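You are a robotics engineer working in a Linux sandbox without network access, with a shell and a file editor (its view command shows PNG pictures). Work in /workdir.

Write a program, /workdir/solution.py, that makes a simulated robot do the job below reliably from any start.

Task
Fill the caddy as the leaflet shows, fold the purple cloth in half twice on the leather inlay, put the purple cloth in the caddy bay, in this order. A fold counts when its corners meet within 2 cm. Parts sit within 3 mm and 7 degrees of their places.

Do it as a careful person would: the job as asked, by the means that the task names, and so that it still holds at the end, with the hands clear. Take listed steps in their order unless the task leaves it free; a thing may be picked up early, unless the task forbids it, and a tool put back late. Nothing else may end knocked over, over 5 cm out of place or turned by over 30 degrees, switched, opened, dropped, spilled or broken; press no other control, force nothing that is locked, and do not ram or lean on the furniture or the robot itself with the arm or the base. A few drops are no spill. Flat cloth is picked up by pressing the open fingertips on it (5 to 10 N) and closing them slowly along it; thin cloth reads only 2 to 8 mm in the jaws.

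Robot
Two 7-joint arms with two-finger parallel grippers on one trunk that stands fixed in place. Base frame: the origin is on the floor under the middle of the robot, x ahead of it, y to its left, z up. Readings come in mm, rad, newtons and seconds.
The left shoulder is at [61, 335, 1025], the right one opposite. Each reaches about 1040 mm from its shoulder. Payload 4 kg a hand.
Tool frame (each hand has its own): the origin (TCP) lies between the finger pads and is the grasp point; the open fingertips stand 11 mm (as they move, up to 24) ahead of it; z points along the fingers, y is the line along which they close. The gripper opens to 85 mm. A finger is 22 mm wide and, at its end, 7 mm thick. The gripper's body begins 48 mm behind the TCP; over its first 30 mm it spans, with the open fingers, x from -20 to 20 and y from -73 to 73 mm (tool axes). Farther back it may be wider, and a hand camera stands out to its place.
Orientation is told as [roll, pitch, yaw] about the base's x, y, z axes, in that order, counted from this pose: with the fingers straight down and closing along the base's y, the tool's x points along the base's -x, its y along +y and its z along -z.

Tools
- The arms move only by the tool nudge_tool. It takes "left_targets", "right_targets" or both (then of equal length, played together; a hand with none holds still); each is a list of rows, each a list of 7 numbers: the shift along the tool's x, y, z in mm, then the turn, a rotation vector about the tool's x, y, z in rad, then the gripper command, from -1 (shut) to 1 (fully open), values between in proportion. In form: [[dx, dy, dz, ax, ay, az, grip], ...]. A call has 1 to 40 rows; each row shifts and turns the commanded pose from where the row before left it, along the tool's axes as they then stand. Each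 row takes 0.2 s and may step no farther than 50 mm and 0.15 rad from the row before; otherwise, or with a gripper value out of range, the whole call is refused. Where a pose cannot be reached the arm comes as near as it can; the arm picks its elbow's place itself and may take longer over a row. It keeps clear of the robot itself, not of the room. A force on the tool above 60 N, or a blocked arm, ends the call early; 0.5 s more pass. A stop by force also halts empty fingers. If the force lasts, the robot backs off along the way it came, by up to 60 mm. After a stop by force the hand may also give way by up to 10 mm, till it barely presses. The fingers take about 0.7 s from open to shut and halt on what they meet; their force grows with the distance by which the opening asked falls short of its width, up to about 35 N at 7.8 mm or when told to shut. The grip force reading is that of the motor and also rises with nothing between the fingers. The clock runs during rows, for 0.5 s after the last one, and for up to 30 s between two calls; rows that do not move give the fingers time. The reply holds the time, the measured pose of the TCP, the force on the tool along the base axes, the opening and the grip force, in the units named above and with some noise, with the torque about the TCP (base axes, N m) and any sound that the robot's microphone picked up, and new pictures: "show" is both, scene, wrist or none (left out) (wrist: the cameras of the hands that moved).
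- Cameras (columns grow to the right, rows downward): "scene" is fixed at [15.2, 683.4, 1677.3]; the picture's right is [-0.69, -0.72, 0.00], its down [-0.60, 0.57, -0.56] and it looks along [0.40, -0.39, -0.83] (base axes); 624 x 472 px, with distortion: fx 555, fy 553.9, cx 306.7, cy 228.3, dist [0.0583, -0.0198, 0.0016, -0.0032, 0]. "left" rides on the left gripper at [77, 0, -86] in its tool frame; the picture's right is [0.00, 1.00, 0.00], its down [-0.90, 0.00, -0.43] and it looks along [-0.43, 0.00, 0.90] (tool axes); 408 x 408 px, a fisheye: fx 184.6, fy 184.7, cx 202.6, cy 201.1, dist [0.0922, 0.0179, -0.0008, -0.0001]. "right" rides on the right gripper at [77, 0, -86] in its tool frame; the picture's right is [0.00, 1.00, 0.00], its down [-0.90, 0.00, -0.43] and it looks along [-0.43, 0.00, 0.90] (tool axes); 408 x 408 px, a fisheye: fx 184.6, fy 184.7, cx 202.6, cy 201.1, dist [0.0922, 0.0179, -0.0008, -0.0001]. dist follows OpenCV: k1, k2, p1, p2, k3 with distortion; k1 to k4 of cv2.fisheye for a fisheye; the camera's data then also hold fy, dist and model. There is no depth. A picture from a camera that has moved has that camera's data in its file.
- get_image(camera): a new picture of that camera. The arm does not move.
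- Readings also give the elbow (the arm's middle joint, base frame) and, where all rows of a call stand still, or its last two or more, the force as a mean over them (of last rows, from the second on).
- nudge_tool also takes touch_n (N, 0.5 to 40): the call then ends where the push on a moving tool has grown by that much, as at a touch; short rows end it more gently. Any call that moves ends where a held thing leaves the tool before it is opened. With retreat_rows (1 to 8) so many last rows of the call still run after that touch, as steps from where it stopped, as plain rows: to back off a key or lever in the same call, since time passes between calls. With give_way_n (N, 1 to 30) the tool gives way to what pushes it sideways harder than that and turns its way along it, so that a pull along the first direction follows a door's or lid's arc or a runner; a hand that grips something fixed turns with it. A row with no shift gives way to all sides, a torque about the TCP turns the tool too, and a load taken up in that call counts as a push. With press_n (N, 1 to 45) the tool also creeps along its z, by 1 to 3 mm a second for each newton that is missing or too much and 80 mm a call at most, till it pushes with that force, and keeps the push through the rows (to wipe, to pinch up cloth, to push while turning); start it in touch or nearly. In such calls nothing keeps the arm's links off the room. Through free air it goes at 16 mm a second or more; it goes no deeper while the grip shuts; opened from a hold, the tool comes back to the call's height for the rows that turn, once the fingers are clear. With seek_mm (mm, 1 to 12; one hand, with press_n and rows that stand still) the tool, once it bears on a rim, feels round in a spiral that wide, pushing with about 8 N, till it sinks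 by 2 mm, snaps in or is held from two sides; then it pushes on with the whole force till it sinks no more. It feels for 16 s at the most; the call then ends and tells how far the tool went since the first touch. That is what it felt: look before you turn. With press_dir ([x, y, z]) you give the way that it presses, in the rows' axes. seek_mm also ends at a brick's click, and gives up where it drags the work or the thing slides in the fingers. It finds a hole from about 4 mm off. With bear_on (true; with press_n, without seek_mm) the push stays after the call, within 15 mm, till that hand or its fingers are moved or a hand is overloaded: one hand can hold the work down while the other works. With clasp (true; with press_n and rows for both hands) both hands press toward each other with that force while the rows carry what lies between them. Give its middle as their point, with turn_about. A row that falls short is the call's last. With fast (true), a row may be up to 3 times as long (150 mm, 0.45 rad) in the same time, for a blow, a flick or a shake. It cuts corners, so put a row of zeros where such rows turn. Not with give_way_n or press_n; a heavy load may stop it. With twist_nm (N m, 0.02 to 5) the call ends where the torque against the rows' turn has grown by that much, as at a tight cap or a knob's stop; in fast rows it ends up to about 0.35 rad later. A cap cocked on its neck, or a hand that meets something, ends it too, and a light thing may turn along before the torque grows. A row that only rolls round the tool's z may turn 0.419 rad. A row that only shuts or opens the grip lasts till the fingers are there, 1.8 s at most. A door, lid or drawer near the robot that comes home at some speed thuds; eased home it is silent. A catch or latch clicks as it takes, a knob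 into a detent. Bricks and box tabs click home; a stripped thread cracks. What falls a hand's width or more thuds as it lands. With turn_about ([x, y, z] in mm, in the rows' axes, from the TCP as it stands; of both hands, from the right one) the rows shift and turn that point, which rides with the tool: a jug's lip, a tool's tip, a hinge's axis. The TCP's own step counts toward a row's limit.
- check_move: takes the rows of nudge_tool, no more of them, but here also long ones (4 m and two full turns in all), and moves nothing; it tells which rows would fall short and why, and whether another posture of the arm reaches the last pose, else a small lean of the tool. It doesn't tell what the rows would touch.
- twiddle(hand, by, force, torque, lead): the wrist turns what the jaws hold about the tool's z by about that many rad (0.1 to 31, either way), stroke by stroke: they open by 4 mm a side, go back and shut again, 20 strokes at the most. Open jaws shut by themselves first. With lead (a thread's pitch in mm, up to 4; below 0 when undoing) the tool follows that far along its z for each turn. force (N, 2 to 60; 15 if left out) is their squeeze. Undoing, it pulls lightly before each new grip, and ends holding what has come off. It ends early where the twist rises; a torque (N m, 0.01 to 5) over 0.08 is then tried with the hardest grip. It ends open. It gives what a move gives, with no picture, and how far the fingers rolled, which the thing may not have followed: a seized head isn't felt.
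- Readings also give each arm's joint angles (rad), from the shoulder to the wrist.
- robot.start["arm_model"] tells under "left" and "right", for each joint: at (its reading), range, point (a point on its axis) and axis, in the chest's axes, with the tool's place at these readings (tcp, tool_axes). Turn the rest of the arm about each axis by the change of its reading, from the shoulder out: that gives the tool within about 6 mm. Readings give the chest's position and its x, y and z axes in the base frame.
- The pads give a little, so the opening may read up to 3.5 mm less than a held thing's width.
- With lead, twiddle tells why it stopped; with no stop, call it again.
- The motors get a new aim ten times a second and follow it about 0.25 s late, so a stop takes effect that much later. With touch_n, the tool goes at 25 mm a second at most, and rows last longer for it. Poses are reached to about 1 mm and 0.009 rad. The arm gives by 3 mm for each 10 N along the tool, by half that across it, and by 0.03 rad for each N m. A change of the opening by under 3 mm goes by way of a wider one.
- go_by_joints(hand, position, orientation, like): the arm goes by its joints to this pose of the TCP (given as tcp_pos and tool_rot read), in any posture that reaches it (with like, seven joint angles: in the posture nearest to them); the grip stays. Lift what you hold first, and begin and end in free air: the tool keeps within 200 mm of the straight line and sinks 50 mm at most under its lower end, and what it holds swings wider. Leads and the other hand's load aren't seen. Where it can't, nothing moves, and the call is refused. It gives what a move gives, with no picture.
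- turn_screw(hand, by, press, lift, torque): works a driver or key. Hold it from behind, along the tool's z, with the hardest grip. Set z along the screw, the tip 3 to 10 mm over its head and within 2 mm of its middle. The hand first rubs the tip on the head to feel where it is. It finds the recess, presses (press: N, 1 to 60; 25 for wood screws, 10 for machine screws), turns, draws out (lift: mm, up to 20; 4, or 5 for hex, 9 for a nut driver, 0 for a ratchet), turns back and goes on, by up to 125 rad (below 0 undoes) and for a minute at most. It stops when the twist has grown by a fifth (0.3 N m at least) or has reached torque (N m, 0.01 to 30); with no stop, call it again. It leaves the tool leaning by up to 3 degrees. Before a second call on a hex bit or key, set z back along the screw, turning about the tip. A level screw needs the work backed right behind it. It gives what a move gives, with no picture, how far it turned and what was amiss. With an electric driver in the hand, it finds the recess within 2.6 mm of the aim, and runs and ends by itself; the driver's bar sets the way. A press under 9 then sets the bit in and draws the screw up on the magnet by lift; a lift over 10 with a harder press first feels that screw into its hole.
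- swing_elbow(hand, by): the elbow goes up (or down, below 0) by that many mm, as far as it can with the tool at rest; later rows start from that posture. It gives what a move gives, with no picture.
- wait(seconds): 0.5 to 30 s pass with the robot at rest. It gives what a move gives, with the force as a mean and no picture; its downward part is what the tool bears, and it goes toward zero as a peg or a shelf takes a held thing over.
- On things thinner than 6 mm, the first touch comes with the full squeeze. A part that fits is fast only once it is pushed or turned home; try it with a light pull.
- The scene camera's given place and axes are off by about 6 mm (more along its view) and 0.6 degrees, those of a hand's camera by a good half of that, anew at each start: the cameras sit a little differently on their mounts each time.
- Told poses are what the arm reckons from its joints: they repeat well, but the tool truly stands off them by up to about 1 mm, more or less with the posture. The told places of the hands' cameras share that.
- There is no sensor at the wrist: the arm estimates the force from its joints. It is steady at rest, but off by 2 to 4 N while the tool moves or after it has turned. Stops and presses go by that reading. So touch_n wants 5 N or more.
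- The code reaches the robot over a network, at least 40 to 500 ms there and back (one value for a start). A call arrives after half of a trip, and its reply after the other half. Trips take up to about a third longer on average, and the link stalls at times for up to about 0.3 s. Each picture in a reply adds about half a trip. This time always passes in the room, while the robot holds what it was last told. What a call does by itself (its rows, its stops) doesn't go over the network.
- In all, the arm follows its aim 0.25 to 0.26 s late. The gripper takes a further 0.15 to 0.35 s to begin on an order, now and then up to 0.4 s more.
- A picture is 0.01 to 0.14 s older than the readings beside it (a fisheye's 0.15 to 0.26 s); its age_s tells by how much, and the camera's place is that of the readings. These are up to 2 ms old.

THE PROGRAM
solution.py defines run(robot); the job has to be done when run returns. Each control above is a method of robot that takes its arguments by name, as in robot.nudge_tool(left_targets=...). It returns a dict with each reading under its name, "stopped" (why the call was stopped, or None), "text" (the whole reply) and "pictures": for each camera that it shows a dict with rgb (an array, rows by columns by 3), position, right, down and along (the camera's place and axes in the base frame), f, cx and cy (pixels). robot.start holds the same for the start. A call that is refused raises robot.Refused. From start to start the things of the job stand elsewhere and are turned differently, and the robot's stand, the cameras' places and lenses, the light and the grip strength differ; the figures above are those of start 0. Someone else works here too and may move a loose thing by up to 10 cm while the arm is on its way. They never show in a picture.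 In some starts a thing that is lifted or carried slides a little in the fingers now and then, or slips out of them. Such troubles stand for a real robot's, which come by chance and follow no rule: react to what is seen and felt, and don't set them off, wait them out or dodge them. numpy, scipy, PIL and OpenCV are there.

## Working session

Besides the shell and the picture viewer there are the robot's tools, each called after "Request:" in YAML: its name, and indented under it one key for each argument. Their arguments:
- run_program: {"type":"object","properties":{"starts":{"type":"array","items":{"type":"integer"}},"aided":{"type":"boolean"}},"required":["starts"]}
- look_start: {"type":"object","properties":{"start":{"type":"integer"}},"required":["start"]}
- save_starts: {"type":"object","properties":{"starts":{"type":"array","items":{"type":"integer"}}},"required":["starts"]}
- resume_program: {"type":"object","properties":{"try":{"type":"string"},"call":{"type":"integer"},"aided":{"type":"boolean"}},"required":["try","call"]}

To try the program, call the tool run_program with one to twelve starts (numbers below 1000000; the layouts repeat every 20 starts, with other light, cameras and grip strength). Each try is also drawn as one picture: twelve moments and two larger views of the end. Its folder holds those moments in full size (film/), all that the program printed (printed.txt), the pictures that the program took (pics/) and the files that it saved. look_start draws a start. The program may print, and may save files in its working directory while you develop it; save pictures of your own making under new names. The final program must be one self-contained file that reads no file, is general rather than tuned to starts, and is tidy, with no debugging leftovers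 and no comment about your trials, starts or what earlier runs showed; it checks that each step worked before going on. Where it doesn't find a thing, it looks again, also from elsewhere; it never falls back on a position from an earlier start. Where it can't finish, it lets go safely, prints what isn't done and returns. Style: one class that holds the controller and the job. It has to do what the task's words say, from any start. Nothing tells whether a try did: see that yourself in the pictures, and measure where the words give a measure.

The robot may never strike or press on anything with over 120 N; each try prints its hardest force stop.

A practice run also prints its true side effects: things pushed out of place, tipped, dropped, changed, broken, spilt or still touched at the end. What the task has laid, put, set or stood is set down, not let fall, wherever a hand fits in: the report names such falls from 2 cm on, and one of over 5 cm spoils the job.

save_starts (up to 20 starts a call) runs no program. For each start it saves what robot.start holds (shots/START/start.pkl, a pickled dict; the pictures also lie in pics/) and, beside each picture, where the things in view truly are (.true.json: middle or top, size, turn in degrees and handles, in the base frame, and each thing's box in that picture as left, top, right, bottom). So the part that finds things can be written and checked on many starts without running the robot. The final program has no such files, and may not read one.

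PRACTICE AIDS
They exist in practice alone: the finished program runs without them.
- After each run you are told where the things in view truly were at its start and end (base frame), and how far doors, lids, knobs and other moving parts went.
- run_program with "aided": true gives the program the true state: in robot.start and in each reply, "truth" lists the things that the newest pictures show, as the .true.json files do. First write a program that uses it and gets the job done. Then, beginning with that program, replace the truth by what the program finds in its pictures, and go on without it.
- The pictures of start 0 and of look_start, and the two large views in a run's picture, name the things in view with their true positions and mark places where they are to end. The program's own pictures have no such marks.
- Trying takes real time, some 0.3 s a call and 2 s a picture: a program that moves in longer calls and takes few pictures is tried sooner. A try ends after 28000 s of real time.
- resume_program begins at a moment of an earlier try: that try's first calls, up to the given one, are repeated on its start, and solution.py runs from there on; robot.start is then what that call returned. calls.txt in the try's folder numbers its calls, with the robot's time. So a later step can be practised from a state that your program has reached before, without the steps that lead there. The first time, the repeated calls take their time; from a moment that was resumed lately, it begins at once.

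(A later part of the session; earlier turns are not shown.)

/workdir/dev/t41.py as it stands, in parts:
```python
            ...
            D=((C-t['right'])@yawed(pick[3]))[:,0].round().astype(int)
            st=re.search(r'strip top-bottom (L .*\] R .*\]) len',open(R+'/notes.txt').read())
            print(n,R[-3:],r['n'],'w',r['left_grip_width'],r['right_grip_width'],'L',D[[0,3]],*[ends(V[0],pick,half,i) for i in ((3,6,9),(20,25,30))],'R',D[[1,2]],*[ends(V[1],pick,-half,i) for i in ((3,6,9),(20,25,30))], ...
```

Request:
run_program:
  starts: [731,732,733,734,736,737,738,739,727,741,746,748]
  aided: true

```text
start 731: the program ran to its end; ended at 686 s after 284 calls; force stops 0; side effects: none; picture: runs/102_start731/film.png
truly, at the start (base frame, mm): silver dip jar middle [406.0, -244.0, 765.0], turned 44.0 degrees; polish bottle middle [510.0, -1.0, 781.0], turned 64.0 degrees; rinse bottle middle [758.0, -111.0, 777.0], turned 111.0 degrees; rouge stick middle [654.0, 27.0, 769.0], turned 37.0 degrees; swab tube middle [457.0, -152.0, 776.0], turned -178.0 degrees; wax stick middle [318.0, -88.0, 770.0], turned 23.0 degrees; dusting brush middle [612.0, -152.0, 780.0], turned -75.0 degrees; purple cloth middle [494.0, 92.0, 740.0], its own corners [[373.0, 228.0, 741.0], [357.0, -21.0, 741.0], [609.0, -39.0, 741.0], [624.0, 209.0, 742.0]], 100% lying open; leather inlay top [520.0, 130.0, 740.0], turned -90.0 degrees; caddy bay top [458.0, 420.0, 745.0], turned -90.0 degrees; grey goods tray middle [515.0, -145.0, 745.0], turned -90.0 degrees; caddy middle [515.0, 420.0, 754.0], turned -90.0 degrees; silver care set leaflet middle [855.0, 161.0, 873.0], turned -93.0 degrees
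truly, at the end (base frame, mm): silver dip jar middle [639.0, 480.0, 770.0], turned 41.0 degrees; polish bottle middle [642.0, 416.0, 785.0], turned 18.0 degrees; rinse bottle middle [641.0, 358.0, 782.0], turned 161.0 degrees; rouge stick middle [582.0, 486.0, 774.0], turned 36.0 degrees; swab tube middle [581.0, 438.0, 777.0], turned 154.0 degrees; wax stick middle [582.0, 393.0, 775.0], turned 59.0 degrees; dusting brush middle [581.0, 352.0, 781.0], turned -107.0 degrees; purple cloth middle [517.0, 124.0, 753.0], its own corners [[466.0, 166.0, 745.0], [489.0, 159.0, 740.0], [470.0, 182.0, 741.0], [471.0, 186.0, 741.0]], 20% lying open; leather inlay top [520.0, 130.0, 740.0], turned -90.0 degrees; caddy bay top [458.0, 420.0, 745.0], turned -90.0 degrees; grey goods tray middle [515.0, -145.0, 745.0], turned -90.0 degrees; caddy middle [515.0, 420.0, 754.0], turned -90.0 degrees; silver care set leaflet middle [855.0, 161.0, 873.0], turned -93.0 degrees

start 732: the program ran to its end; ended at 576 s after 260 calls; force stops 0; side effects: none; picture: runs/102_start732/film.png
truly, at the start (base frame, mm): silver dip jar middle [344.0, 18.0, 766.0], turned -78.0 degrees; polish bottle middle [434.0, -270.0, 780.0], turned -139.0 degrees; rinse bottle middle [335.0, -275.0, 777.0], turned 49.0 degrees; rouge stick middle [345.0, -133.0, 773.0], turned -102.0 degrees; swab tube middle [592.0, -123.0, 772.0], turned 78.0 degrees; wax stick middle [577.0, 52.0, 770.0], turned -25.0 degrees; dusting brush middle [447.0, -137.0, 780.0], turned 149.0 degrees; purple cloth middle [434.0, 97.0, 740.0], its own corners [[315.0, 236.0, 741.0], [295.0, -12.0, 741.0], [546.0, -36.0, 741.0], [566.0, 212.0, 742.0]], 100% lying open; leather inlay top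 [420.0, 130.0, 740.0], turned -90.0 degrees; caddy bay top [359.0, 420.0, 745.0], turned -90.0 degrees; caddy middle [415.0, 420.0, 754.0], turned -90.0 degrees; silver care set leaflet middle [738.0, 167.0, 873.0], turned -96.0 degrees; grey goods tray middle [415.0, -145.0, 745.0], turned -90.0 degrees
truly, at the end (base frame, mm): silver dip jar middle [533.0, 485.0, 770.0], turned -70.0 degrees; polish bottle middle [535.0, 421.0, 785.0], turned -177.0 degrees; rinse bottle middle [535.0, 363.0, 782.0], turned 27.0 degrees; rouge stick middle [476.0, 491.0, 774.0], turned -84.0 degrees; swab tube middle [475.0, 443.0, 777.0], turned 42.0 degrees; wax stick middle [475.0, 398.0, 775.0], turned -18.0 degrees; dusting brush middle [476.0, 356.0, 781.0], turned -147.0 degrees; purple cloth middle [428.0, 121.0, 753.0], its own corners [[388.0, 184.0, 743.0], [430.0, 167.0, 741.0], [395.0, 188.0, 741.0], [397.0, 191.0, 741.0]], 19% lying open; leather inlay top [420.0, 130.0, 740.0], turned -90.0 degrees; caddy bay top [353.0, 426.0, 745.0], turned -90.0 degrees; grey goods tray middle [415.0, -145.0, 745.0], turned -90.0 degrees; caddy middle [409.0, 426.0, 754.0], turned -90.0 degrees; silver care set leaflet middle [738.0, 167.0, 873.0], turned -96.0 degrees

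start 733: the program ran to its end; ended at 633 s after 279 calls; force stops 0; side effects: none; picture: runs/102_start733/film.png
truly, at the start (base frame, mm): silver dip jar middle [680.0, -125.0, 769.0], turned -64.0 degrees; polish bottle middle [631.0, 55.0, 781.0], turned 125.0 degrees; rinse bottle middle [483.0, -107.0, 781.0], turned -26.0 degrees; rouge stick middle [540.0, 14.0, 770.0], turned -177.0 degrees; swab tube middle [478.0, -269.0, 772.0], turned -116.0 degrees; wax stick middle [524.0, -43.0, 770.0], turned -87.0 degrees; dusting brush middle [588.0, -163.0, 780.0], turned 57.0 degrees; purple cloth middle [572.0, 128.0, 740.0], its own corners [[444.0, 259.0, 741.0], [439.0, 10.0, 741.0], [692.0, 3.0, 741.0], [696.0, 252.0, 742.0]], 100% lying open; leather inlay top [570.0, 130.0, 740.0], turned -90.0 degrees; caddy bay top [509.0, 420.0, 745.0], turned -90.0 degrees; grey goods tray middle [565.0, -145.0, 745.0], turned -90.0 degrees; caddy middle [565.0, 420.0, 754.0], turned -90.0 degrees
truly, at the end (base frame, mm): silver dip jar middle [688.0, 480.0, 770.0], turned -29.0 degrees; polish bottle middle [692.0, 417.0, 785.0], turned 68.0 degrees; rinse bottle middle [691.0, 358.0, 782.0], turned -23.0 degrees; rouge stick middle [631.0, 487.0, 774.0], turned 127.0 degrees; swab tube middle [631.0, 438.0, 777.0], turned -141.0 degrees; wax stick middle [631.0, 394.0, 775.0], turned -57.0 degrees; dusting brush middle [630.0, 351.0, 781.0], turned 27.0 degrees; purple cloth middle [566.0, 118.0, 754.0], its own corners [[525.0, 178.0, 744.0], [532.0, 172.0, 741.0], [527.0, 175.0, 742.0], [527.0, 182.0, 742.0]], 18% lying open; leather inlay top [570.0, 130.0, 740.0], turned -90.0 degrees; caddy bay top [509.0, 420.0, 745.0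], turned -90.0 degrees; grey goods tray middle [565.0, -145.0, 745.0], turned -90.0 degrees; caddy middle [565.0, 420.0, 754.0], turned -90.0 degrees; silver care set leaflet middle [897.0, 182.0, 873.0], turned -75.0 degrees

start 734: the program ran to its end; ended at 646 s after 278 calls; force stops 0; side effects: none; picture: runs/102_start734/film.png
truly, at the start (base frame, mm): silver dip jar middle [587.0, -10.0, 769.0], turned 104.0 degrees; polish bottle middle [395.0, 129.0, 780.0], turned -13.0 degrees; rinse bottle middle [385.0, -155.0, 777.0], turned -41.0 degrees; rouge stick middle [385.0, -31.0, 773.0], turned -124.0 degrees; swab tube middle [678.0, 152.0, 773.0], turned 112.0 degrees; wax stick middle [397.0, 48.0, 770.0], turned 135.0 degrees; dusting brush middle [556.0, -199.0, 776.0], turned 35.0 degrees; purple cloth middle [583.0, 237.0, 740.0], its own corners [[432.0, 340.0, 741.0], [477.0, 95.0, 741.0], [725.0, 137.0, 741.0], [680.0, 382.0, 742.0]], 100% lying open; leather inlay top [520.0, 230.0, 740.0], turned -90.0 degrees; caddy bay top [459.0, 520.0, 745.0], turned -90.0 degrees; grey goods tray middle [487.0, -46.0, 745.0], turned -90.0 degrees; caddy middle [515.0, 520.0, 754.0], turned -90.0 degrees; silver care set leaflet middle [876.0, 356.0, 873.0], turned -79.0 degrees
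truly, at the end (base frame, mm): silver dip jar middle [638.0, 580.0, 770.0], turned 100.0 degrees; polish bottle middle [641.0, 517.0, 785.0], turned -84.0 degrees; rinse bottle middle [641.0, 459.0, 782.0], turned -47.0 degrees; rouge stick middle [582.0, 586.0, 774.0], turned -94.0 degrees; swab tube middle [580.0, 538.0, 777.0], turned 60.0 degrees; wax stick middle [580.0, 493.0, 775.0], turned 163.0 degrees; dusting brush middle [580.0, 450.0, 781.0], turned 140.0 degrees; purple cloth middle [520.0, 223.0, 752.0], its own corners [[461.0, 268.0, 742.0], [477.0, 278.0, 741.0], [472.0, 278.0, 742.0], [473.0, 281.0, 742.0]], 19% lying open; leather inlay top [520.0, 230.0, 740.0], turned -90.0 degrees; caddy bay top [459.0, 520.0, 745.0], turned -90.0 degrees; grey goods tray middle [487.0, -46.0, 745.0], turned -90.0 degrees; caddy middle [515.0, 520.0, 754.0], turned -90.0 degrees; silver care set leaflet middle [876.0, 356.0, 873.0], turned -79.0 degrees

start 736: the program ran to its end; ended at 909 s after 329 calls; force stops 0; side effects: none; picture: runs/102_start736/film.png
truly, at the start (base frame, mm): silver dip jar middle [483.0, 124.0, 766.0], turned -135.0 degrees; polish bottle middle [252.0, -200.0, 780.0], turned 82.0 degrees; rinse bottle middle [217.0, -3.0, 777.0], turned -152.0 degrees; rouge stick middle [424.0, -99.0, 773.0], turned -164.0 degrees; swab tube middle [366.0, -126.0, 776.0], turned -33.0 degrees; wax stick middle [339.0, -216.0, 770.0], turned -46.0 degrees; dusting brush middle [591.0, -97.0, 776.0], turned -91.0 degrees; purple cloth middle [465.0, 148.0, 740.0], its own corners [[348.0, 289.0, 741.0], [324.0, 41.0, 741.0], [575.0, 14.0, 741.0], [599.0, 262.0, 742.0]], 100% lying open; leather inlay top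 [420.0, 180.0, 740.0], turned -90.0 degrees; caddy bay top [358.0, 470.0, 745.0], turned -90.0 degrees; caddy middle [415.0, 470.0, 754.0], turned -90.0 degrees; grey goods tray middle [415.0, -95.0, 745.0], turned -90.0 degrees; silver care set leaflet middle [759.0, 250.0, 873.0], turned -87.0 degrees
truly, at the end (base frame, mm): silver dip jar middle [534.0, 529.0, 770.0], turned -132.0 degrees; polish bottle middle [535.0, 467.0, 785.0], turned 49.0 degrees; rinse bottle middle [534.0, 408.0, 782.0], turned -165.0 degrees; rouge stick middle [477.0, 537.0, 774.0], turned 175.0 degrees; swab tube middle [476.0, 489.0, 777.0], turned -61.0 degrees; wax stick middle [474.0, 444.0, 775.0], turned -13.0 degrees; dusting brush middle [473.0, 401.0, 781.0], turned -118.0 degrees; purple cloth middle [410.0, 165.0, 751.0], its own corners [[354.0, 232.0, 745.0], [369.0, 210.0, 740.0], [364.0, 220.0, 742.0], [360.0, 227.0, 743.0]], 22% lying open; leather inlay top [420.0, 180.0, 740.0], turned -90.0 degrees; caddy bay top [353.0, 472.0, 745.0], turned -91.0 degrees; grey goods tray middle [415.0, -95.0, 745.0], turned -90.0 degrees; caddy middle [409.0, 472.0, 754.0], turned -91.0 degrees; silver care set leaflet middle [759.0, 250.0, 873.0], turned -87.0 degrees

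start 737: the program ran to its end; ended at 760 s after 295 calls; force stops 0; side effects: none; picture: runs/102_start737/film.png
truly, at the start (base frame, mm): silver dip jar middle [531.0, -310.0, 765.0], turned -129.0 degrees; polish bottle middle [401.0, -23.0, 780.0], turned -32.0 degrees; rinse bottle middle [547.0, -178.0, 781.0], turned -175.0 degrees; rouge stick middle [419.0, -255.0, 769.0], turned 90.0 degrees; swab tube middle [602.0, 51.0, 773.0], turned -86.0 degrees; wax stick middle [486.0, -134.0, 774.0], turned 136.0 degrees; dusting brush middle [370.0, -214.0, 776.0], turned -137.0 degrees; purple cloth middle [622.0, 128.0, 740.0], its own corners [[473.0, 234.0, 741.0], [513.0, -12.0, 741.0], [762.0, 26.0, 741.0], [722.0, 271.0, 742.0]], 100% lying open; leather inlay top [570.0, 130.0, 740.0], turned -90.0 degrees; caddy bay top [508.0, 420.0, 745.0], turned -90.0 degrees; grey goods tray middle [565.0, -145.0, 745.0], turned -90.0 degrees; caddy middle [565.0, 420.0, 754.0], turned -90.0 degrees
truly, at the end (base frame, mm): silver dip jar middle [689.0, 481.0, 770.0], turned -122.0 degrees; polish bottle middle [691.0, 417.0, 785.0], turned -83.0 degrees; rinse bottle middle [691.0, 359.0, 782.0], turned 159.0 degrees; swab tube middle [631.0, 439.0, 777.0], turned -123.0 degrees; wax stick middle [631.0, 394.0, 775.0], turned 159.0 degrees; dusting brush middle [630.0, 352.0, 781.0], turned -150.0 degrees; purple cloth middle [548.0, 112.0, 749.0], its own corners [[499.0, 166.0, 744.0], [504.0, 169.0, 741.0], [498.0, 175.0, 742.0], [500.0, 179.0, 742.0]], 23% lying open; leather inlay top [570.0, 130.0, 740.0], turned -90.0 degrees; caddy bay top [508.0, 420.0, 745.0], turned -90.0 degrees; grey goods tray middle [565.0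, -145.0, 745.0], turned -90.0 degrees; caddy middle [565.0, 420.0, 754.0], turned -90.0 degrees

start 738: the program ran to its end; ended at 639 s after 276 calls; force stops 0; side effects: none; picture: runs/102_start738/film.png
truly, at the start (base frame, mm): silver dip jar middle [577.0, -83.0, 769.0], turned -129.0 degrees; polish bottle middle [362.0, 93.0, 780.0], turned -129.0 degrees; rinse bottle middle [401.0, -248.0, 777.0], turned -95.0 degrees; rouge stick middle [362.0, 11.0, 769.0], turned 98.0 degrees; swab tube middle [317.0, -90.0, 772.0], turned -141.0 degrees; wax stick middle [657.0, -76.0, 774.0], turned -151.0 degrees; dusting brush middle [529.0, -172.0, 776.0], turned 33.0 degrees; purple cloth middle [566.0, 131.0, 740.0], its own corners [[402.0, 213.0, 741.0], [480.0, -24.0, 741.0], [721.0, 52.0, 741.0], [643.0, 289.0, 742.0]], 100% lying open; leather inlay top [520.0, 180.0, 740.0], turned -90.0 degrees; caddy bay top [458.0, 470.0, 745.0], turned -90.0 degrees; grey goods tray middle [515.0, -95.0, 745.0], turned -90.0 degrees; caddy middle [515.0, 470.0, 754.0], turned -90.0 degrees; silver care set leaflet middle [860.0, 183.0, 873.0], turned -82.0 degrees
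truly, at the end (base frame, mm): silver dip jar middle [639.0, 530.0, 770.0], turned -132.0 degrees; polish bottle middle [641.0, 468.0, 785.0], turned 178.0 degrees; rinse bottle middle [641.0, 409.0, 782.0], turned -88.0 degrees; rouge stick middle [580.0, 536.0, 774.0], turned 105.0 degrees; swab tube middle [581.0, 488.0, 777.0], turned -171.0 degrees; wax stick middle [581.0, 443.0, 775.0], turned -150.0 degrees; dusting brush middle [580.0, 401.0, 781.0], turned 12.0 degrees; purple cloth middle [514.0, 177.0, 753.0], its own corners [[469.0, 231.0, 745.0], [474.0, 234.0, 741.0], [469.0, 235.0, 742.0], [466.0, 240.0, 742.0]], 19% lying open; leather inlay top [520.0, 180.0, 740.0], turned -90.0 degrees; caddy bay top [458.0, 470.0, 745.0], turned -90.0 degrees; grey goods tray middle [515.0, -95.0, 745.0], turned -90.0 degrees; caddy middle [515.0, 470.0, 754.0], turned -90.0 degrees; silver care set leaflet middle [860.0, 183.0, 873.0], turned -82.0 degrees

start 739: the program ran to its end; ended at 458 s after 223 calls; force stops 0; side effects: none; picture: runs/102_start739/film.png
truly, at the start (base frame, mm): silver dip jar middle [360.0, -97.0, 769.0], turned -25.0 degrees; polish bottle middle [574.0, -7.0, 780.0], turned -80.0 degrees; rinse bottle middle [409.0, 58.0, 778.0], turned 100.0 degrees; rouge stick middle [506.0, 36.0, 770.0], turned 169.0 degrees; swab tube middle [417.0, -243.0, 772.0], turned -116.0 degrees; wax stick middle [484.0, -121.0, 774.0], turned 159.0 degrees; dusting brush middle [380.0, -19.0, 776.0], turned 82.0 degrees; purple cloth middle [427.0, 141.0, 740.0], its own corners [[263.0, 223.0, 741.0], [341.0, -14.0, 741.0], [581.0, 62.0, 741.0], [504.0, 298.0, 742.0]], 100% lying open; leather inlay top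 [420.0, 180.0, 740.0], turned -90.0 degrees; caddy bay top [359.0, 470.0, 745.0], turned -90.0 degrees; grey goods tray middle [415.0, -95.0, 745.0], turned -90.0 degrees; caddy middle [415.0, 470.0, 754.0], turned -90.0 degrees; silver care set leaflet middle [732.0, 180.0, 873.0], turned -85.0 degrees
truly, at the end (base frame, mm): silver dip jar middle [539.0, 530.0, 770.0], turned -20.0 degrees; polish bottle middle [541.0, 467.0, 785.0], turned -136.0 degrees; rinse bottle middle [541.0, 408.0, 782.0], turned 103.0 degrees; rouge stick middle [481.0, 537.0, 774.0], turned 168.0 degrees; swab tube middle [481.0, 488.0, 777.0], turned -142.0 degrees; wax stick middle [481.0, 443.0, 775.0], turned -169.0 degrees; dusting brush middle [480.0, 401.0, 781.0], turned 154.0 degrees; purple cloth middle [442.0, 169.0, 745.0], its own corners [[374.0, 231.0, 741.0], [395.0, 231.0, 741.0], [419.0, 245.0, 741.0], [384.0, 228.0, 741.0]], 29% lying open; leather inlay top [420.0, 180.0, 740.0], turned -90.0 degrees; caddy bay top [359.0, 470.0, 745.0], turned -90.0 degrees; grey goods tray middle [415.0, -95.0, 745.0], turned -90.0 degrees; caddy middle [415.0, 470.0, 754.0], turned -90.0 degrees; silver care set leaflet middle [732.0, 180.0, 873.0], turned -85.0 degrees

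start 727: the program ran to its end; ended at 627 s after 276 calls; force stops 0; side effects: none; picture: runs/102_start727/film.png
truly, at the start (base frame, mm): silver dip jar middle [546.0, 80.0, 765.0], turned 39.0 degrees; polish bottle middle [414.0, -145.0, 780.0], turned 62.0 degrees; rinse bottle middle [444.0, -1.0, 781.0], turned -11.0 degrees; rouge stick middle [530.0, -163.0, 769.0], turned -5.0 degrees; swab tube middle [344.0, 130.0, 772.0], turned -26.0 degrees; wax stick middle [320.0, -91.0, 770.0], turned -119.0 degrees; dusting brush middle [717.0, 20.0, 776.0], turned 35.0 degrees; purple cloth middle [583.0, 235.0, 740.0], its own corners [[432.0, 338.0, 741.0], [476.0, 93.0, 741.0], [725.0, 135.0, 741.0], [681.0, 380.0, 742.0]], 100% lying open; leather inlay top [520.0, 230.0, 740.0], turned -90.0 degrees; caddy bay top [459.0, 520.0, 745.0], turned -90.0 degrees; caddy middle [515.0, 520.0, 754.0], turned -90.0 degrees; grey goods tray middle [515.0, -45.0, 745.0], turned -90.0 degrees; silver care set leaflet middle [862.0, 253.0, 873.0], turned -91.0 degrees
truly, at the end (base frame, mm): silver dip jar middle [639.0, 580.0, 770.0], turned 45.0 degrees; polish bottle middle [641.0, 517.0, 785.0], turned 13.0 degrees; rinse bottle middle [642.0, 458.0, 782.0], turned -21.0 degrees; rouge stick middle [582.0, 587.0, 774.0], turned 26.0 degrees; swab tube middle [582.0, 538.0, 777.0], turned -59.0 degrees; wax stick middle [581.0, 493.0, 775.0], turned -104.0 degrees; dusting brush middle [580.0, 452.0, 781.0], turned 118.0 degrees; purple cloth middle [508.0, 221.0, 753.0], its own corners [[442.0, 254.0, 746.0], [457.0, 265.0, 741.0], [456.0, 277.0, 741.0], [450.0, 276.0, 741.0]], 21% lying open; leather inlay top [520.0,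 230.0, 740.0], turned -90.0 degrees; caddy bay top [458.0, 520.0, 745.0], turned -90.0 degrees; grey goods tray middle [515.0, -45.0, 745.0], turned -90.0 degrees; caddy middle [515.0, 520.0, 754.0], turned -90.0 degrees; silver care set leaflet middle [862.0, 253.0, 873.0], turned -91.0 degrees

start 741: the program ran to its end; ended at 506 s after 243 calls; force stops 0; side effects: none; picture: runs/102_start741/film.png
truly, at the start (base frame, mm): silver dip jar middle [315.0, 94.0, 765.0], turned -146.0 degrees; polish bottle middle [469.0, 126.0, 781.0], turned 57.0 degrees; rinse bottle middle [457.0, -129.0, 777.0], turned 115.0 degrees; rouge stick middle [281.0, -82.0, 773.0], turned -134.0 degrees; swab tube middle [557.0, -22.0, 776.0], turned 141.0 degrees; wax stick middle [341.0, -49.0, 774.0], turned -45.0 degrees; dusting brush middle [375.0, -237.0, 776.0], turned 149.0 degrees; purple cloth middle [422.0, 228.0, 740.0], its own corners [[294.0, 359.0, 741.0], [289.0, 110.0, 740.0], [542.0, 103.0, 741.0], [546.0, 352.0, 742.0]], 100% lying open; leather inlay top [420.0, 230.0, 740.0], turned -90.0 degrees; caddy bay top [359.0, 520.0, 745.0], turned -90.0 degrees; grey goods tray middle [415.0, -44.0, 745.0], turned -90.0 degrees; caddy middle [415.0, 520.0, 754.0], turned -90.0 degrees; silver care set leaflet middle [764.0, 305.0, 873.0], turned -85.0 degrees
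truly, at the end (base frame, mm): polish bottle middle [541.0, 517.0, 785.0], turned 6.0 degrees; rinse bottle middle [541.0, 458.0, 782.0], turned 119.0 degrees; swab tube middle [481.0, 538.0, 777.0], turned 113.0 degrees; wax stick middle [481.0, 493.0, 775.0], turned -15.0 degrees; dusting brush middle [481.0, 450.0, 781.0], turned 121.0 degrees; purple cloth middle [427.0, 223.0, 751.0], its own corners [[363.0, 263.0, 743.0], [362.0, 254.0, 741.0], [390.0, 287.0, 741.0], [362.0, 256.0, 741.0]], 21% lying open; leather inlay top [420.0, 230.0, 740.0], turned -90.0 degrees; caddy bay top [359.0, 520.0, 745.0], turned -90.0 degrees; grey goods tray middle [415.0, -44.0, 745.0], turned -90.0 degrees; caddy middle [415.0, 520.0, 754.0], turned -90.0 degrees; silver care set leaflet middle [764.0, 305.0, 873.0], turned -85.0 degrees

start 746: the program ran to its end; ended at 709 s after 321 calls; force stops 0; side effects: none; picture: runs/102_start746/film.png
truly, at the start (base frame, mm): silver dip jar middle [429.0, 116.0, 765.0], turned -97.0 degrees; polish bottle middle [512.0, -31.0, 784.0], turned -177.0 degrees; rinse bottle middle [608.0, -1.0, 781.0], turned 150.0 degrees; rouge stick middle [414.0, 27.0, 773.0], turned -171.0 degrees; swab tube middle [375.0, -144.0, 772.0], turned -132.0 degrees; wax stick middle [362.0, -49.0, 774.0], turned 126.0 degrees; dusting brush middle [469.0, 27.0, 780.0], turned 104.0 degrees; purple cloth middle [472.0, 251.0, 740.0], its own corners [[353.0, 390.0, 741.0], [333.0, 142.0, 741.0], [584.0, 118.0, 741.0], [604.0, 366.0, 742.0]], 100% lying open; leather inlay top [470.0, 280.0, 740.0], turned -90.0 degrees; caddy bay top [409.0, 570.0, 745.0], turned -90.0 degrees; caddy middle [465.0, 570.0,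 754.0], turned -90.0 degrees; grey goods tray middle [465.0, 5.0, 745.0], turned -90.0 degrees; silver care set leaflet middle [803.0, 250.0, 873.0], turned -89.0 degrees
truly, at the end (base frame, mm): silver dip jar middle [589.0, 630.0, 770.0], turned -97.0 degrees; polish bottle middle [591.0, 567.0, 785.0], turned 145.0 degrees; rinse bottle middle [591.0, 508.0, 782.0], turned 156.0 degrees; rouge stick middle [531.0, 636.0, 774.0], turned -171.0 degrees; swab tube middle [531.0, 589.0, 777.0], turned -164.0 degrees; wax stick middle [531.0, 543.0, 775.0], turned 157.0 degrees; dusting brush middle [530.0, 500.0, 781.0], turned 176.0 degrees; purple cloth middle [468.0, 273.0, 755.0], its own corners [[402.0, 315.0, 742.0], [446.0, 305.0, 740.0], [410.0, 312.0, 741.0], [407.0, 320.0, 741.0]], 19% lying open; leather inlay top [470.0, 280.0, 740.0], turned -90.0 degrees; caddy bay top [409.0, 570.0, 745.0], turned -90.0 degrees; grey goods tray middle [465.0, 5.0, 745.0], turned -90.0 degrees; caddy middle [465.0, 570.0, 754.0], turned -90.0 degrees; silver care set leaflet middle [803.0, 250.0, 873.0], turned -89.0 degrees

start 748: the program ran to its end; ended at 763 s after 294 calls; force stops 0; side effects: none; picture: runs/102_start748/film.png
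truly, at the start (base frame, mm): silver dip jar middle [445.0, -189.0, 765.0], turned 156.0 degrees; polish bottle middle [399.0, 60.0, 780.0], turned 91.0 degrees; rinse bottle middle [267.0, 188.0, 777.0], turned -26.0 degrees; rouge stick middle [385.0, -64.0, 773.0], turned 25.0 degrees; swab tube middle [504.0, 141.0, 773.0], turned 110.0 degrees; wax stick middle [447.0, -73.0, 774.0], turned -45.0 degrees; dusting brush middle [490.0, -64.0, 780.0], turned 142.0 degrees; purple cloth middle [422.0, 228.0, 740.0], its own corners [[294.0, 359.0, 741.0], [289.0, 110.0, 741.0], [542.0, 103.0, 741.0], [546.0, 352.0, 742.0]], 100% lying open; leather inlay top [420.0, 230.0, 740.0], turned -90.0 degrees; caddy bay top [359.0, 520.0, 745.0], turned -90.0 degrees; grey goods tray middle [415.0, -45.0, 745.0], turned -90.0 degrees; caddy middle [415.0, 520.0, 754.0], turned -90.0 degrees; silver care set leaflet middle [759.0, 219.0, 873.0], turned -102.0 degrees
truly, at the end (base frame, mm): polish bottle middle [542.0, 517.0, 785.0], turned 46.0 degrees; rinse bottle middle [542.0, 458.0, 782.0], turned -21.0 degrees; rouge stick middle [481.0, 586.0, 774.0], turned 32.0 degrees; swab tube middle [481.0, 538.0, 777.0], turned 70.0 degrees; wax stick middle [482.0, 493.0, 775.0], turned -52.0 degrees; dusting brush middle [480.0, 452.0, 781.0], turned 125.0 degrees; purple cloth middle [434.0, 221.0, 752.0], its own corners [[380.0, 284.0, 744.0], [406.0, 276.0, 741.0], [406.0, 290.0, 741.0], [397.0, 291.0, 741.0]], 21% lying open; leather inlay top [420.0, 230.0, 740.0], turned -90.0 degrees; caddy bay top [359.0, 520.0, 745.0], turned -90.0 degrees; grey goods tray middle [415.0, -45.0, 745.0], turned -90.0 degrees; caddy middle [415.0, 520.0, 754.0], turned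 -90.0 degrees; silver care set leaflet middle [759.0, 219.0, 873.0], turned -102.0 degrees
```

```bash
cd /workdir; for R in runs/102_*; do echo "${R##*start} $(grep -E 'TROUBLE|Error|strip|flaps.*False|set down' $R/notes.txt | cut -c1-90 | sed -E 's/ +/ /g; s/cloth [0-9]+ size//; s/top-bottom//; s/ len.*//' | tr '\n' ';') $(grep -m1 SPREAD $R/notes.txt | sed -E 's/.*SPREAD//; s/\(c3.*c2\)//; s/ +/ /g; s/ z .*//')"; done; for R in runs/102_*; do grep ^CYC $R/notes.txt | awk -v s=${R##*start} '{print $0" "s"."NR}'; done | sort -k2,2n -k3,3n -k4,4n | cut -c5-
```

```text
727  [129 256] strip  L [11 -4 -1] R [ 8 -2 0];  15 along [ 2 1 2 -5] across [ 9 -4 -6 2]
731  [128 258] strip  L [ 8 -2 -1] R [ 5 1 -1];  12 along [-4 -3 5 2] across [ 3 -7 0 4]
732  [128 256] strip  L [ 9 -2 -1] R [ 5 -1 0];  15 along [-1 -2 4 -1] across [ 0 -8 0 7]
733  [129 257] strip  L [10 -1 -1] R [4 0 0];  19 along [-2 0 4 -2] across [ -1 -10 2 9]
734  [130 257] strip  L [ 9 -3 -1] R [ 5 -2 0];  11 along [-2 -3 5 -1] across [ 4 -2 -4 1]
736  set down 87 [449.9 148.7 870.1 -45.7 0. 0. ]; [130 257] strip  L [ 9 -1 -1] R [ 4 0 -1];  19 along [-3 -2 5 0] across [ -1 -10 1 9]
737  [129 256] strip  L [ 9 0 -1] R [ 2 0 -1];  11 along [-1 0 4 -4] across [ 6 -2 -4 -1]
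738  [129 257] strip  L [ 8 -2 -1] R [ 4 -1 0];  13 along [-2 -1 4 -1] across [ 1 -8 1 5]
739  [130 258] strip  L [ 7 -6 -1] R [16 -6 0];  47 along [ 7 5 2 -14] across [ -8 -19 2 24]
741  [130 258] strip  L [ 7 -5 -1] R [18 -5 0];  41 along [ 6 3 5 -15] across [ -6 -15 -1 22]
746  [129 258] strip  L [11 -2 -1] R [ 4 0 -1]; [131 255] strip  L [ 8 -5 -1] R [ 5 0 -1];  18 along [-3 -2 6 -2] across [ 1 -9 -1 9]
748  [129 259] strip  L [10 -1 -1] R [5 0 0];  20 along [ 0 0 5 -5] across [-1 -9 -2 11]
10 0 9 | w 10.9 7.0 | pin 3 -3 5 3 | z - | 11>6 | al 0 2 -2 0 | ac -3 0 3 -1 | top 27 #229 734.1
10 0 9 | w 4.0 | pin -1 1 0 -1 | z -32 -24 -30 -30 | 15>10 | al 0 0 0 0 | ac -1 7 -2 -4 | top 43 #252 733.3
10 0 9 | w 4.0 | pin 0 0 1 1 | z -35 -26 -39 -42 | 11>10 | al 1 0 -1 0 | ac -1 3 -1 -1 | top 43 #267 738.4
10 0 9 | w 9.9 3.5 | pin -4 4 -6 -5 | z -51 -32 -52 -37 | 24>22 | al 1 4 -2 -2 | ac -2 1 1 0 | top 26 #285 736.2
10 0 16 | w 4.0 | pin -2 2 9 0 | z -28 -31 -41 -29 | 20>18 | al 1 -1 1 0 | ac -4 1 5 -1 | top 40 #253 727.3
10 0 16 | w 8.4 4.4 | pin -2 2 10 -1 | z -36 -32 -37 -45 | 28>32 | al -1 -2 1 2 | ac -1 3 3 -5 | top 46 #273 731.4
10 0 16 | w 8.8 4.1 | pin 0 0 5 0 | z -52 -29 -52 -39 | 20>31 | al 1 -2 2 -1 | ac -7 -6 7 5 | top 26 #237 748.1
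10 0 16 | w 87.7 5.6 | pin -3 3 2 1 | z -44 -38 -55 -56 | 12>11 | al 0 0 0 0 | ac -4 10 -5 -1 | top 32 #245 737.2
10 12 9 | w 4.0 | pin -5 5 -4 -5 | z -52 -46 -53 -55 | 26>9 | al 3 -10 4 4 | ac -4 14 -5 -5 | top 30 #238 738.2
10 12 9 | w 4.5 | pin -1 1 1 -2 | z -46 -35 -57 -47 | 19>12 | al -2 -3 3 2 | ac 0 5 -1 -4 | top 26 #227 733.1
10 12 16 | w 3.6 | pin 2 -2 7 4 | z -17 -15 -38 -25 | 21>17 | al 1 4 -3 -3 | ac -4 1 1 2 | top 47 #242 731.2
10 12 16 | w 4.0 | pin 4 -4 -6 -4 | z -7 -14 -43 -18 | 15>21 | al -1 0 4 -4 | ac -1 -5 0 7 | top 32 #226 727.1
10 12 16 | w 6.7 | pin 4 -4 8 5 | z -34 -24 -36 -37 | 18>19 | al -1 4 -2 -1 | ac 2 0 -1 -1 | top 37 #271 734.4
25 0 9 | w 4.8 | pin 0 0 3 1 | z -31 -38 -33 -31 | 27>27 | al 0 2 -1 0 | ac -3 -1 7 -2 | top 39 #287 748.4
25 0 9 | w 4.9 | pin 2 -2 19 3 | z -30 -33 -31 -37 | 23>45 | al -2 1 3 -3 | ac -6 -6 17 -5 | top 43 #253 732.2
25 0 9 | w 9.4 4.9 | pin 7 -7 13 11 | z -44 -11 -41 -37 | 29>19 | al 2 2 -5 1 | ac -3 -5 11 -3 | top 41 #287 746.3
25 0 16 | w 10.6 5.3 | pin -3 3 -5 -9 | z -75 -63 -90 -70 | 41>43 | al 1 -3 4 -2 | ac -3 9 -8 3 | top 36 #232 741.1
25 0 16 | w 5.1 | pin 2 -2 3 2 | z -28 -30 -34 -31 | 6>27 | al -3 8 -5 -1 | ac 1 -14 11 2 | top 40 #241 734.2
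25 0 16 | w 61.2 4.9 | pin 0 0 1 -1 | z -48 -50 -47 -44 | 22>20 | al 2 -5 0 2 | ac 1 2 5 -8 | top 37 #300 736.3
25 0 16 | w 7.2 3.5 | pin 1 -1 1 0 | z -43 -15 -40 -44 | 10>11 | al -2 0 0 2 | ac 2 -2 2 -1 | top 48 #266 733.4
25 12 9 | w 4.3 | pin 2 -2 11 10 | z -52 3 -55 -60 | 11>22 | al -3 10 -4 -4 | ac 1 -9 5 4 | top 31 #265 737.3
25 12 9 | w 5.2 | pin 2 -2 4 3 | z -37 -12 -39 -34 | 18>27 | al -3 17 -10 -4 | ac -4 -3 5 2 | top 40 #267 727.4
25 12 9 | w 6.8 | pin 0 0 -2 -6 | z -27 -30 -22 -12 | 31>27 | al 0 0 -1 1 | ac 2 0 1 -3 | top 33 #256 748.2
25 12 9 | w 8.8 6.6 | pin -2 2 2 0 | z -63 -33 -80 -60 | 18>25 | al 0 -9 8 0 | ac -12 16 8 -12 | top 36 #257 746.1
25 12 16 | w 4.0 | pin 3 -3 3 2 | z -21 -18 -26 -19 | 12>15 | al 1 3 -3 0 | ac -2 -3 5 0 | top 34 #239 733.2
25 12 16 | w 6.8 | pin 1 -1 2 1 | z -35 -27 -38 -40 | 9>11 | al 0 1 0 -1 | ac -1 -4 4 2 | top 42 #251 738.3
25 12 16 | w 9.3 3.5 | pin -1 1 3 1 | z -42 -29 -55 -35 | 19>24 | al -3 -3 5 1 | ac 0 -2 -1 3 | top 20 #265 736.1
38 0 9 | w 4.0 | pin -2 2 3 -4 | z -43 -44 -58 -50 | 21>20 | al -7 -2 6 4 | ac -1 4 2 -5 | top 31 #239 727.2
38 0 9 | w 4.3 | pin -4 4 -4 -4 | z -53 -46 -75 -77 | 11>12 | al -4 2 -1 2 | ac -2 -3 8 -3 | top 21 #231 737.1
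38 0 9 | w 6.8 | pin 1 -1 6 0 | z -37 -39 -51 -36 | 17>28 | al -4 4 5 -5 | ac -5 -7 19 -7 | top 44 #257 731.3
38 0 16 | w 4.0 | pin -2 2 0 -2 | z -61 -59 -64 -62 | 13>26 | al -6 14 -6 -2 | ac 1 -6 6 -1 | top 18 #225 738.1
38 0 16 | w 7.3 5.2 | pin 3 -3 9 2 | z -45 -24 -49 -49 | 19>45 | al -5 1 -1 4 | ac -1 -16 26 -9 | top 49 #307 746.4
38 12 9 | w 4.4 | pin 4 -4 -1 0 | z -54 -27 -74 -58 | 12>21 | al -4 4 4 -4 | ac 2 2 -7 2 | top 42 #229 731.1
38 12 9 | w 4.5 | pin -4 4 -4 -5 | z -46 -41 -47 -50 | 27>18 | al 0 -3 2 0 | ac -3 6 -3 -1 | top 38 #255 734.3
38 12 9 | w 6.4 | pin 0 0 1 0 | z -41 -44 -43 -43 | 20>27 | al -2 -3 3 2 | ac 0 0 2 -1 | top 40 #320 736.4
38 12 16 | w 10.4 8.8 8.8 | pin -1 1 1 0 | z - | 22>13 | al 1 -7 3 3 | ac -2 4 0 -2 | top 30 #281 737.4
38 12 16 | w 7.3 | pin 1 -1 -18 3 | z - | 25>29 | al -3 3 3 -3 | ac 6 0 -15 8 | top 39 #276 746.2
38 12 16 | w 8.0 4.4 | pin 1 -1 4 0 | z -56 -63 -61 -53 | 27>27 | al -6 5 2 -2 | ac 7 -1 -3 -3 | top 38 #270 748.3
38 12 16 | w 9.4 5.2 | pin 1 -1 -1 -2 | z -64 -66 -82 -72 | 15>23 | al -4 2 1 1 | ac -2 -1 14 -11 | top 36 #234 732.1
```

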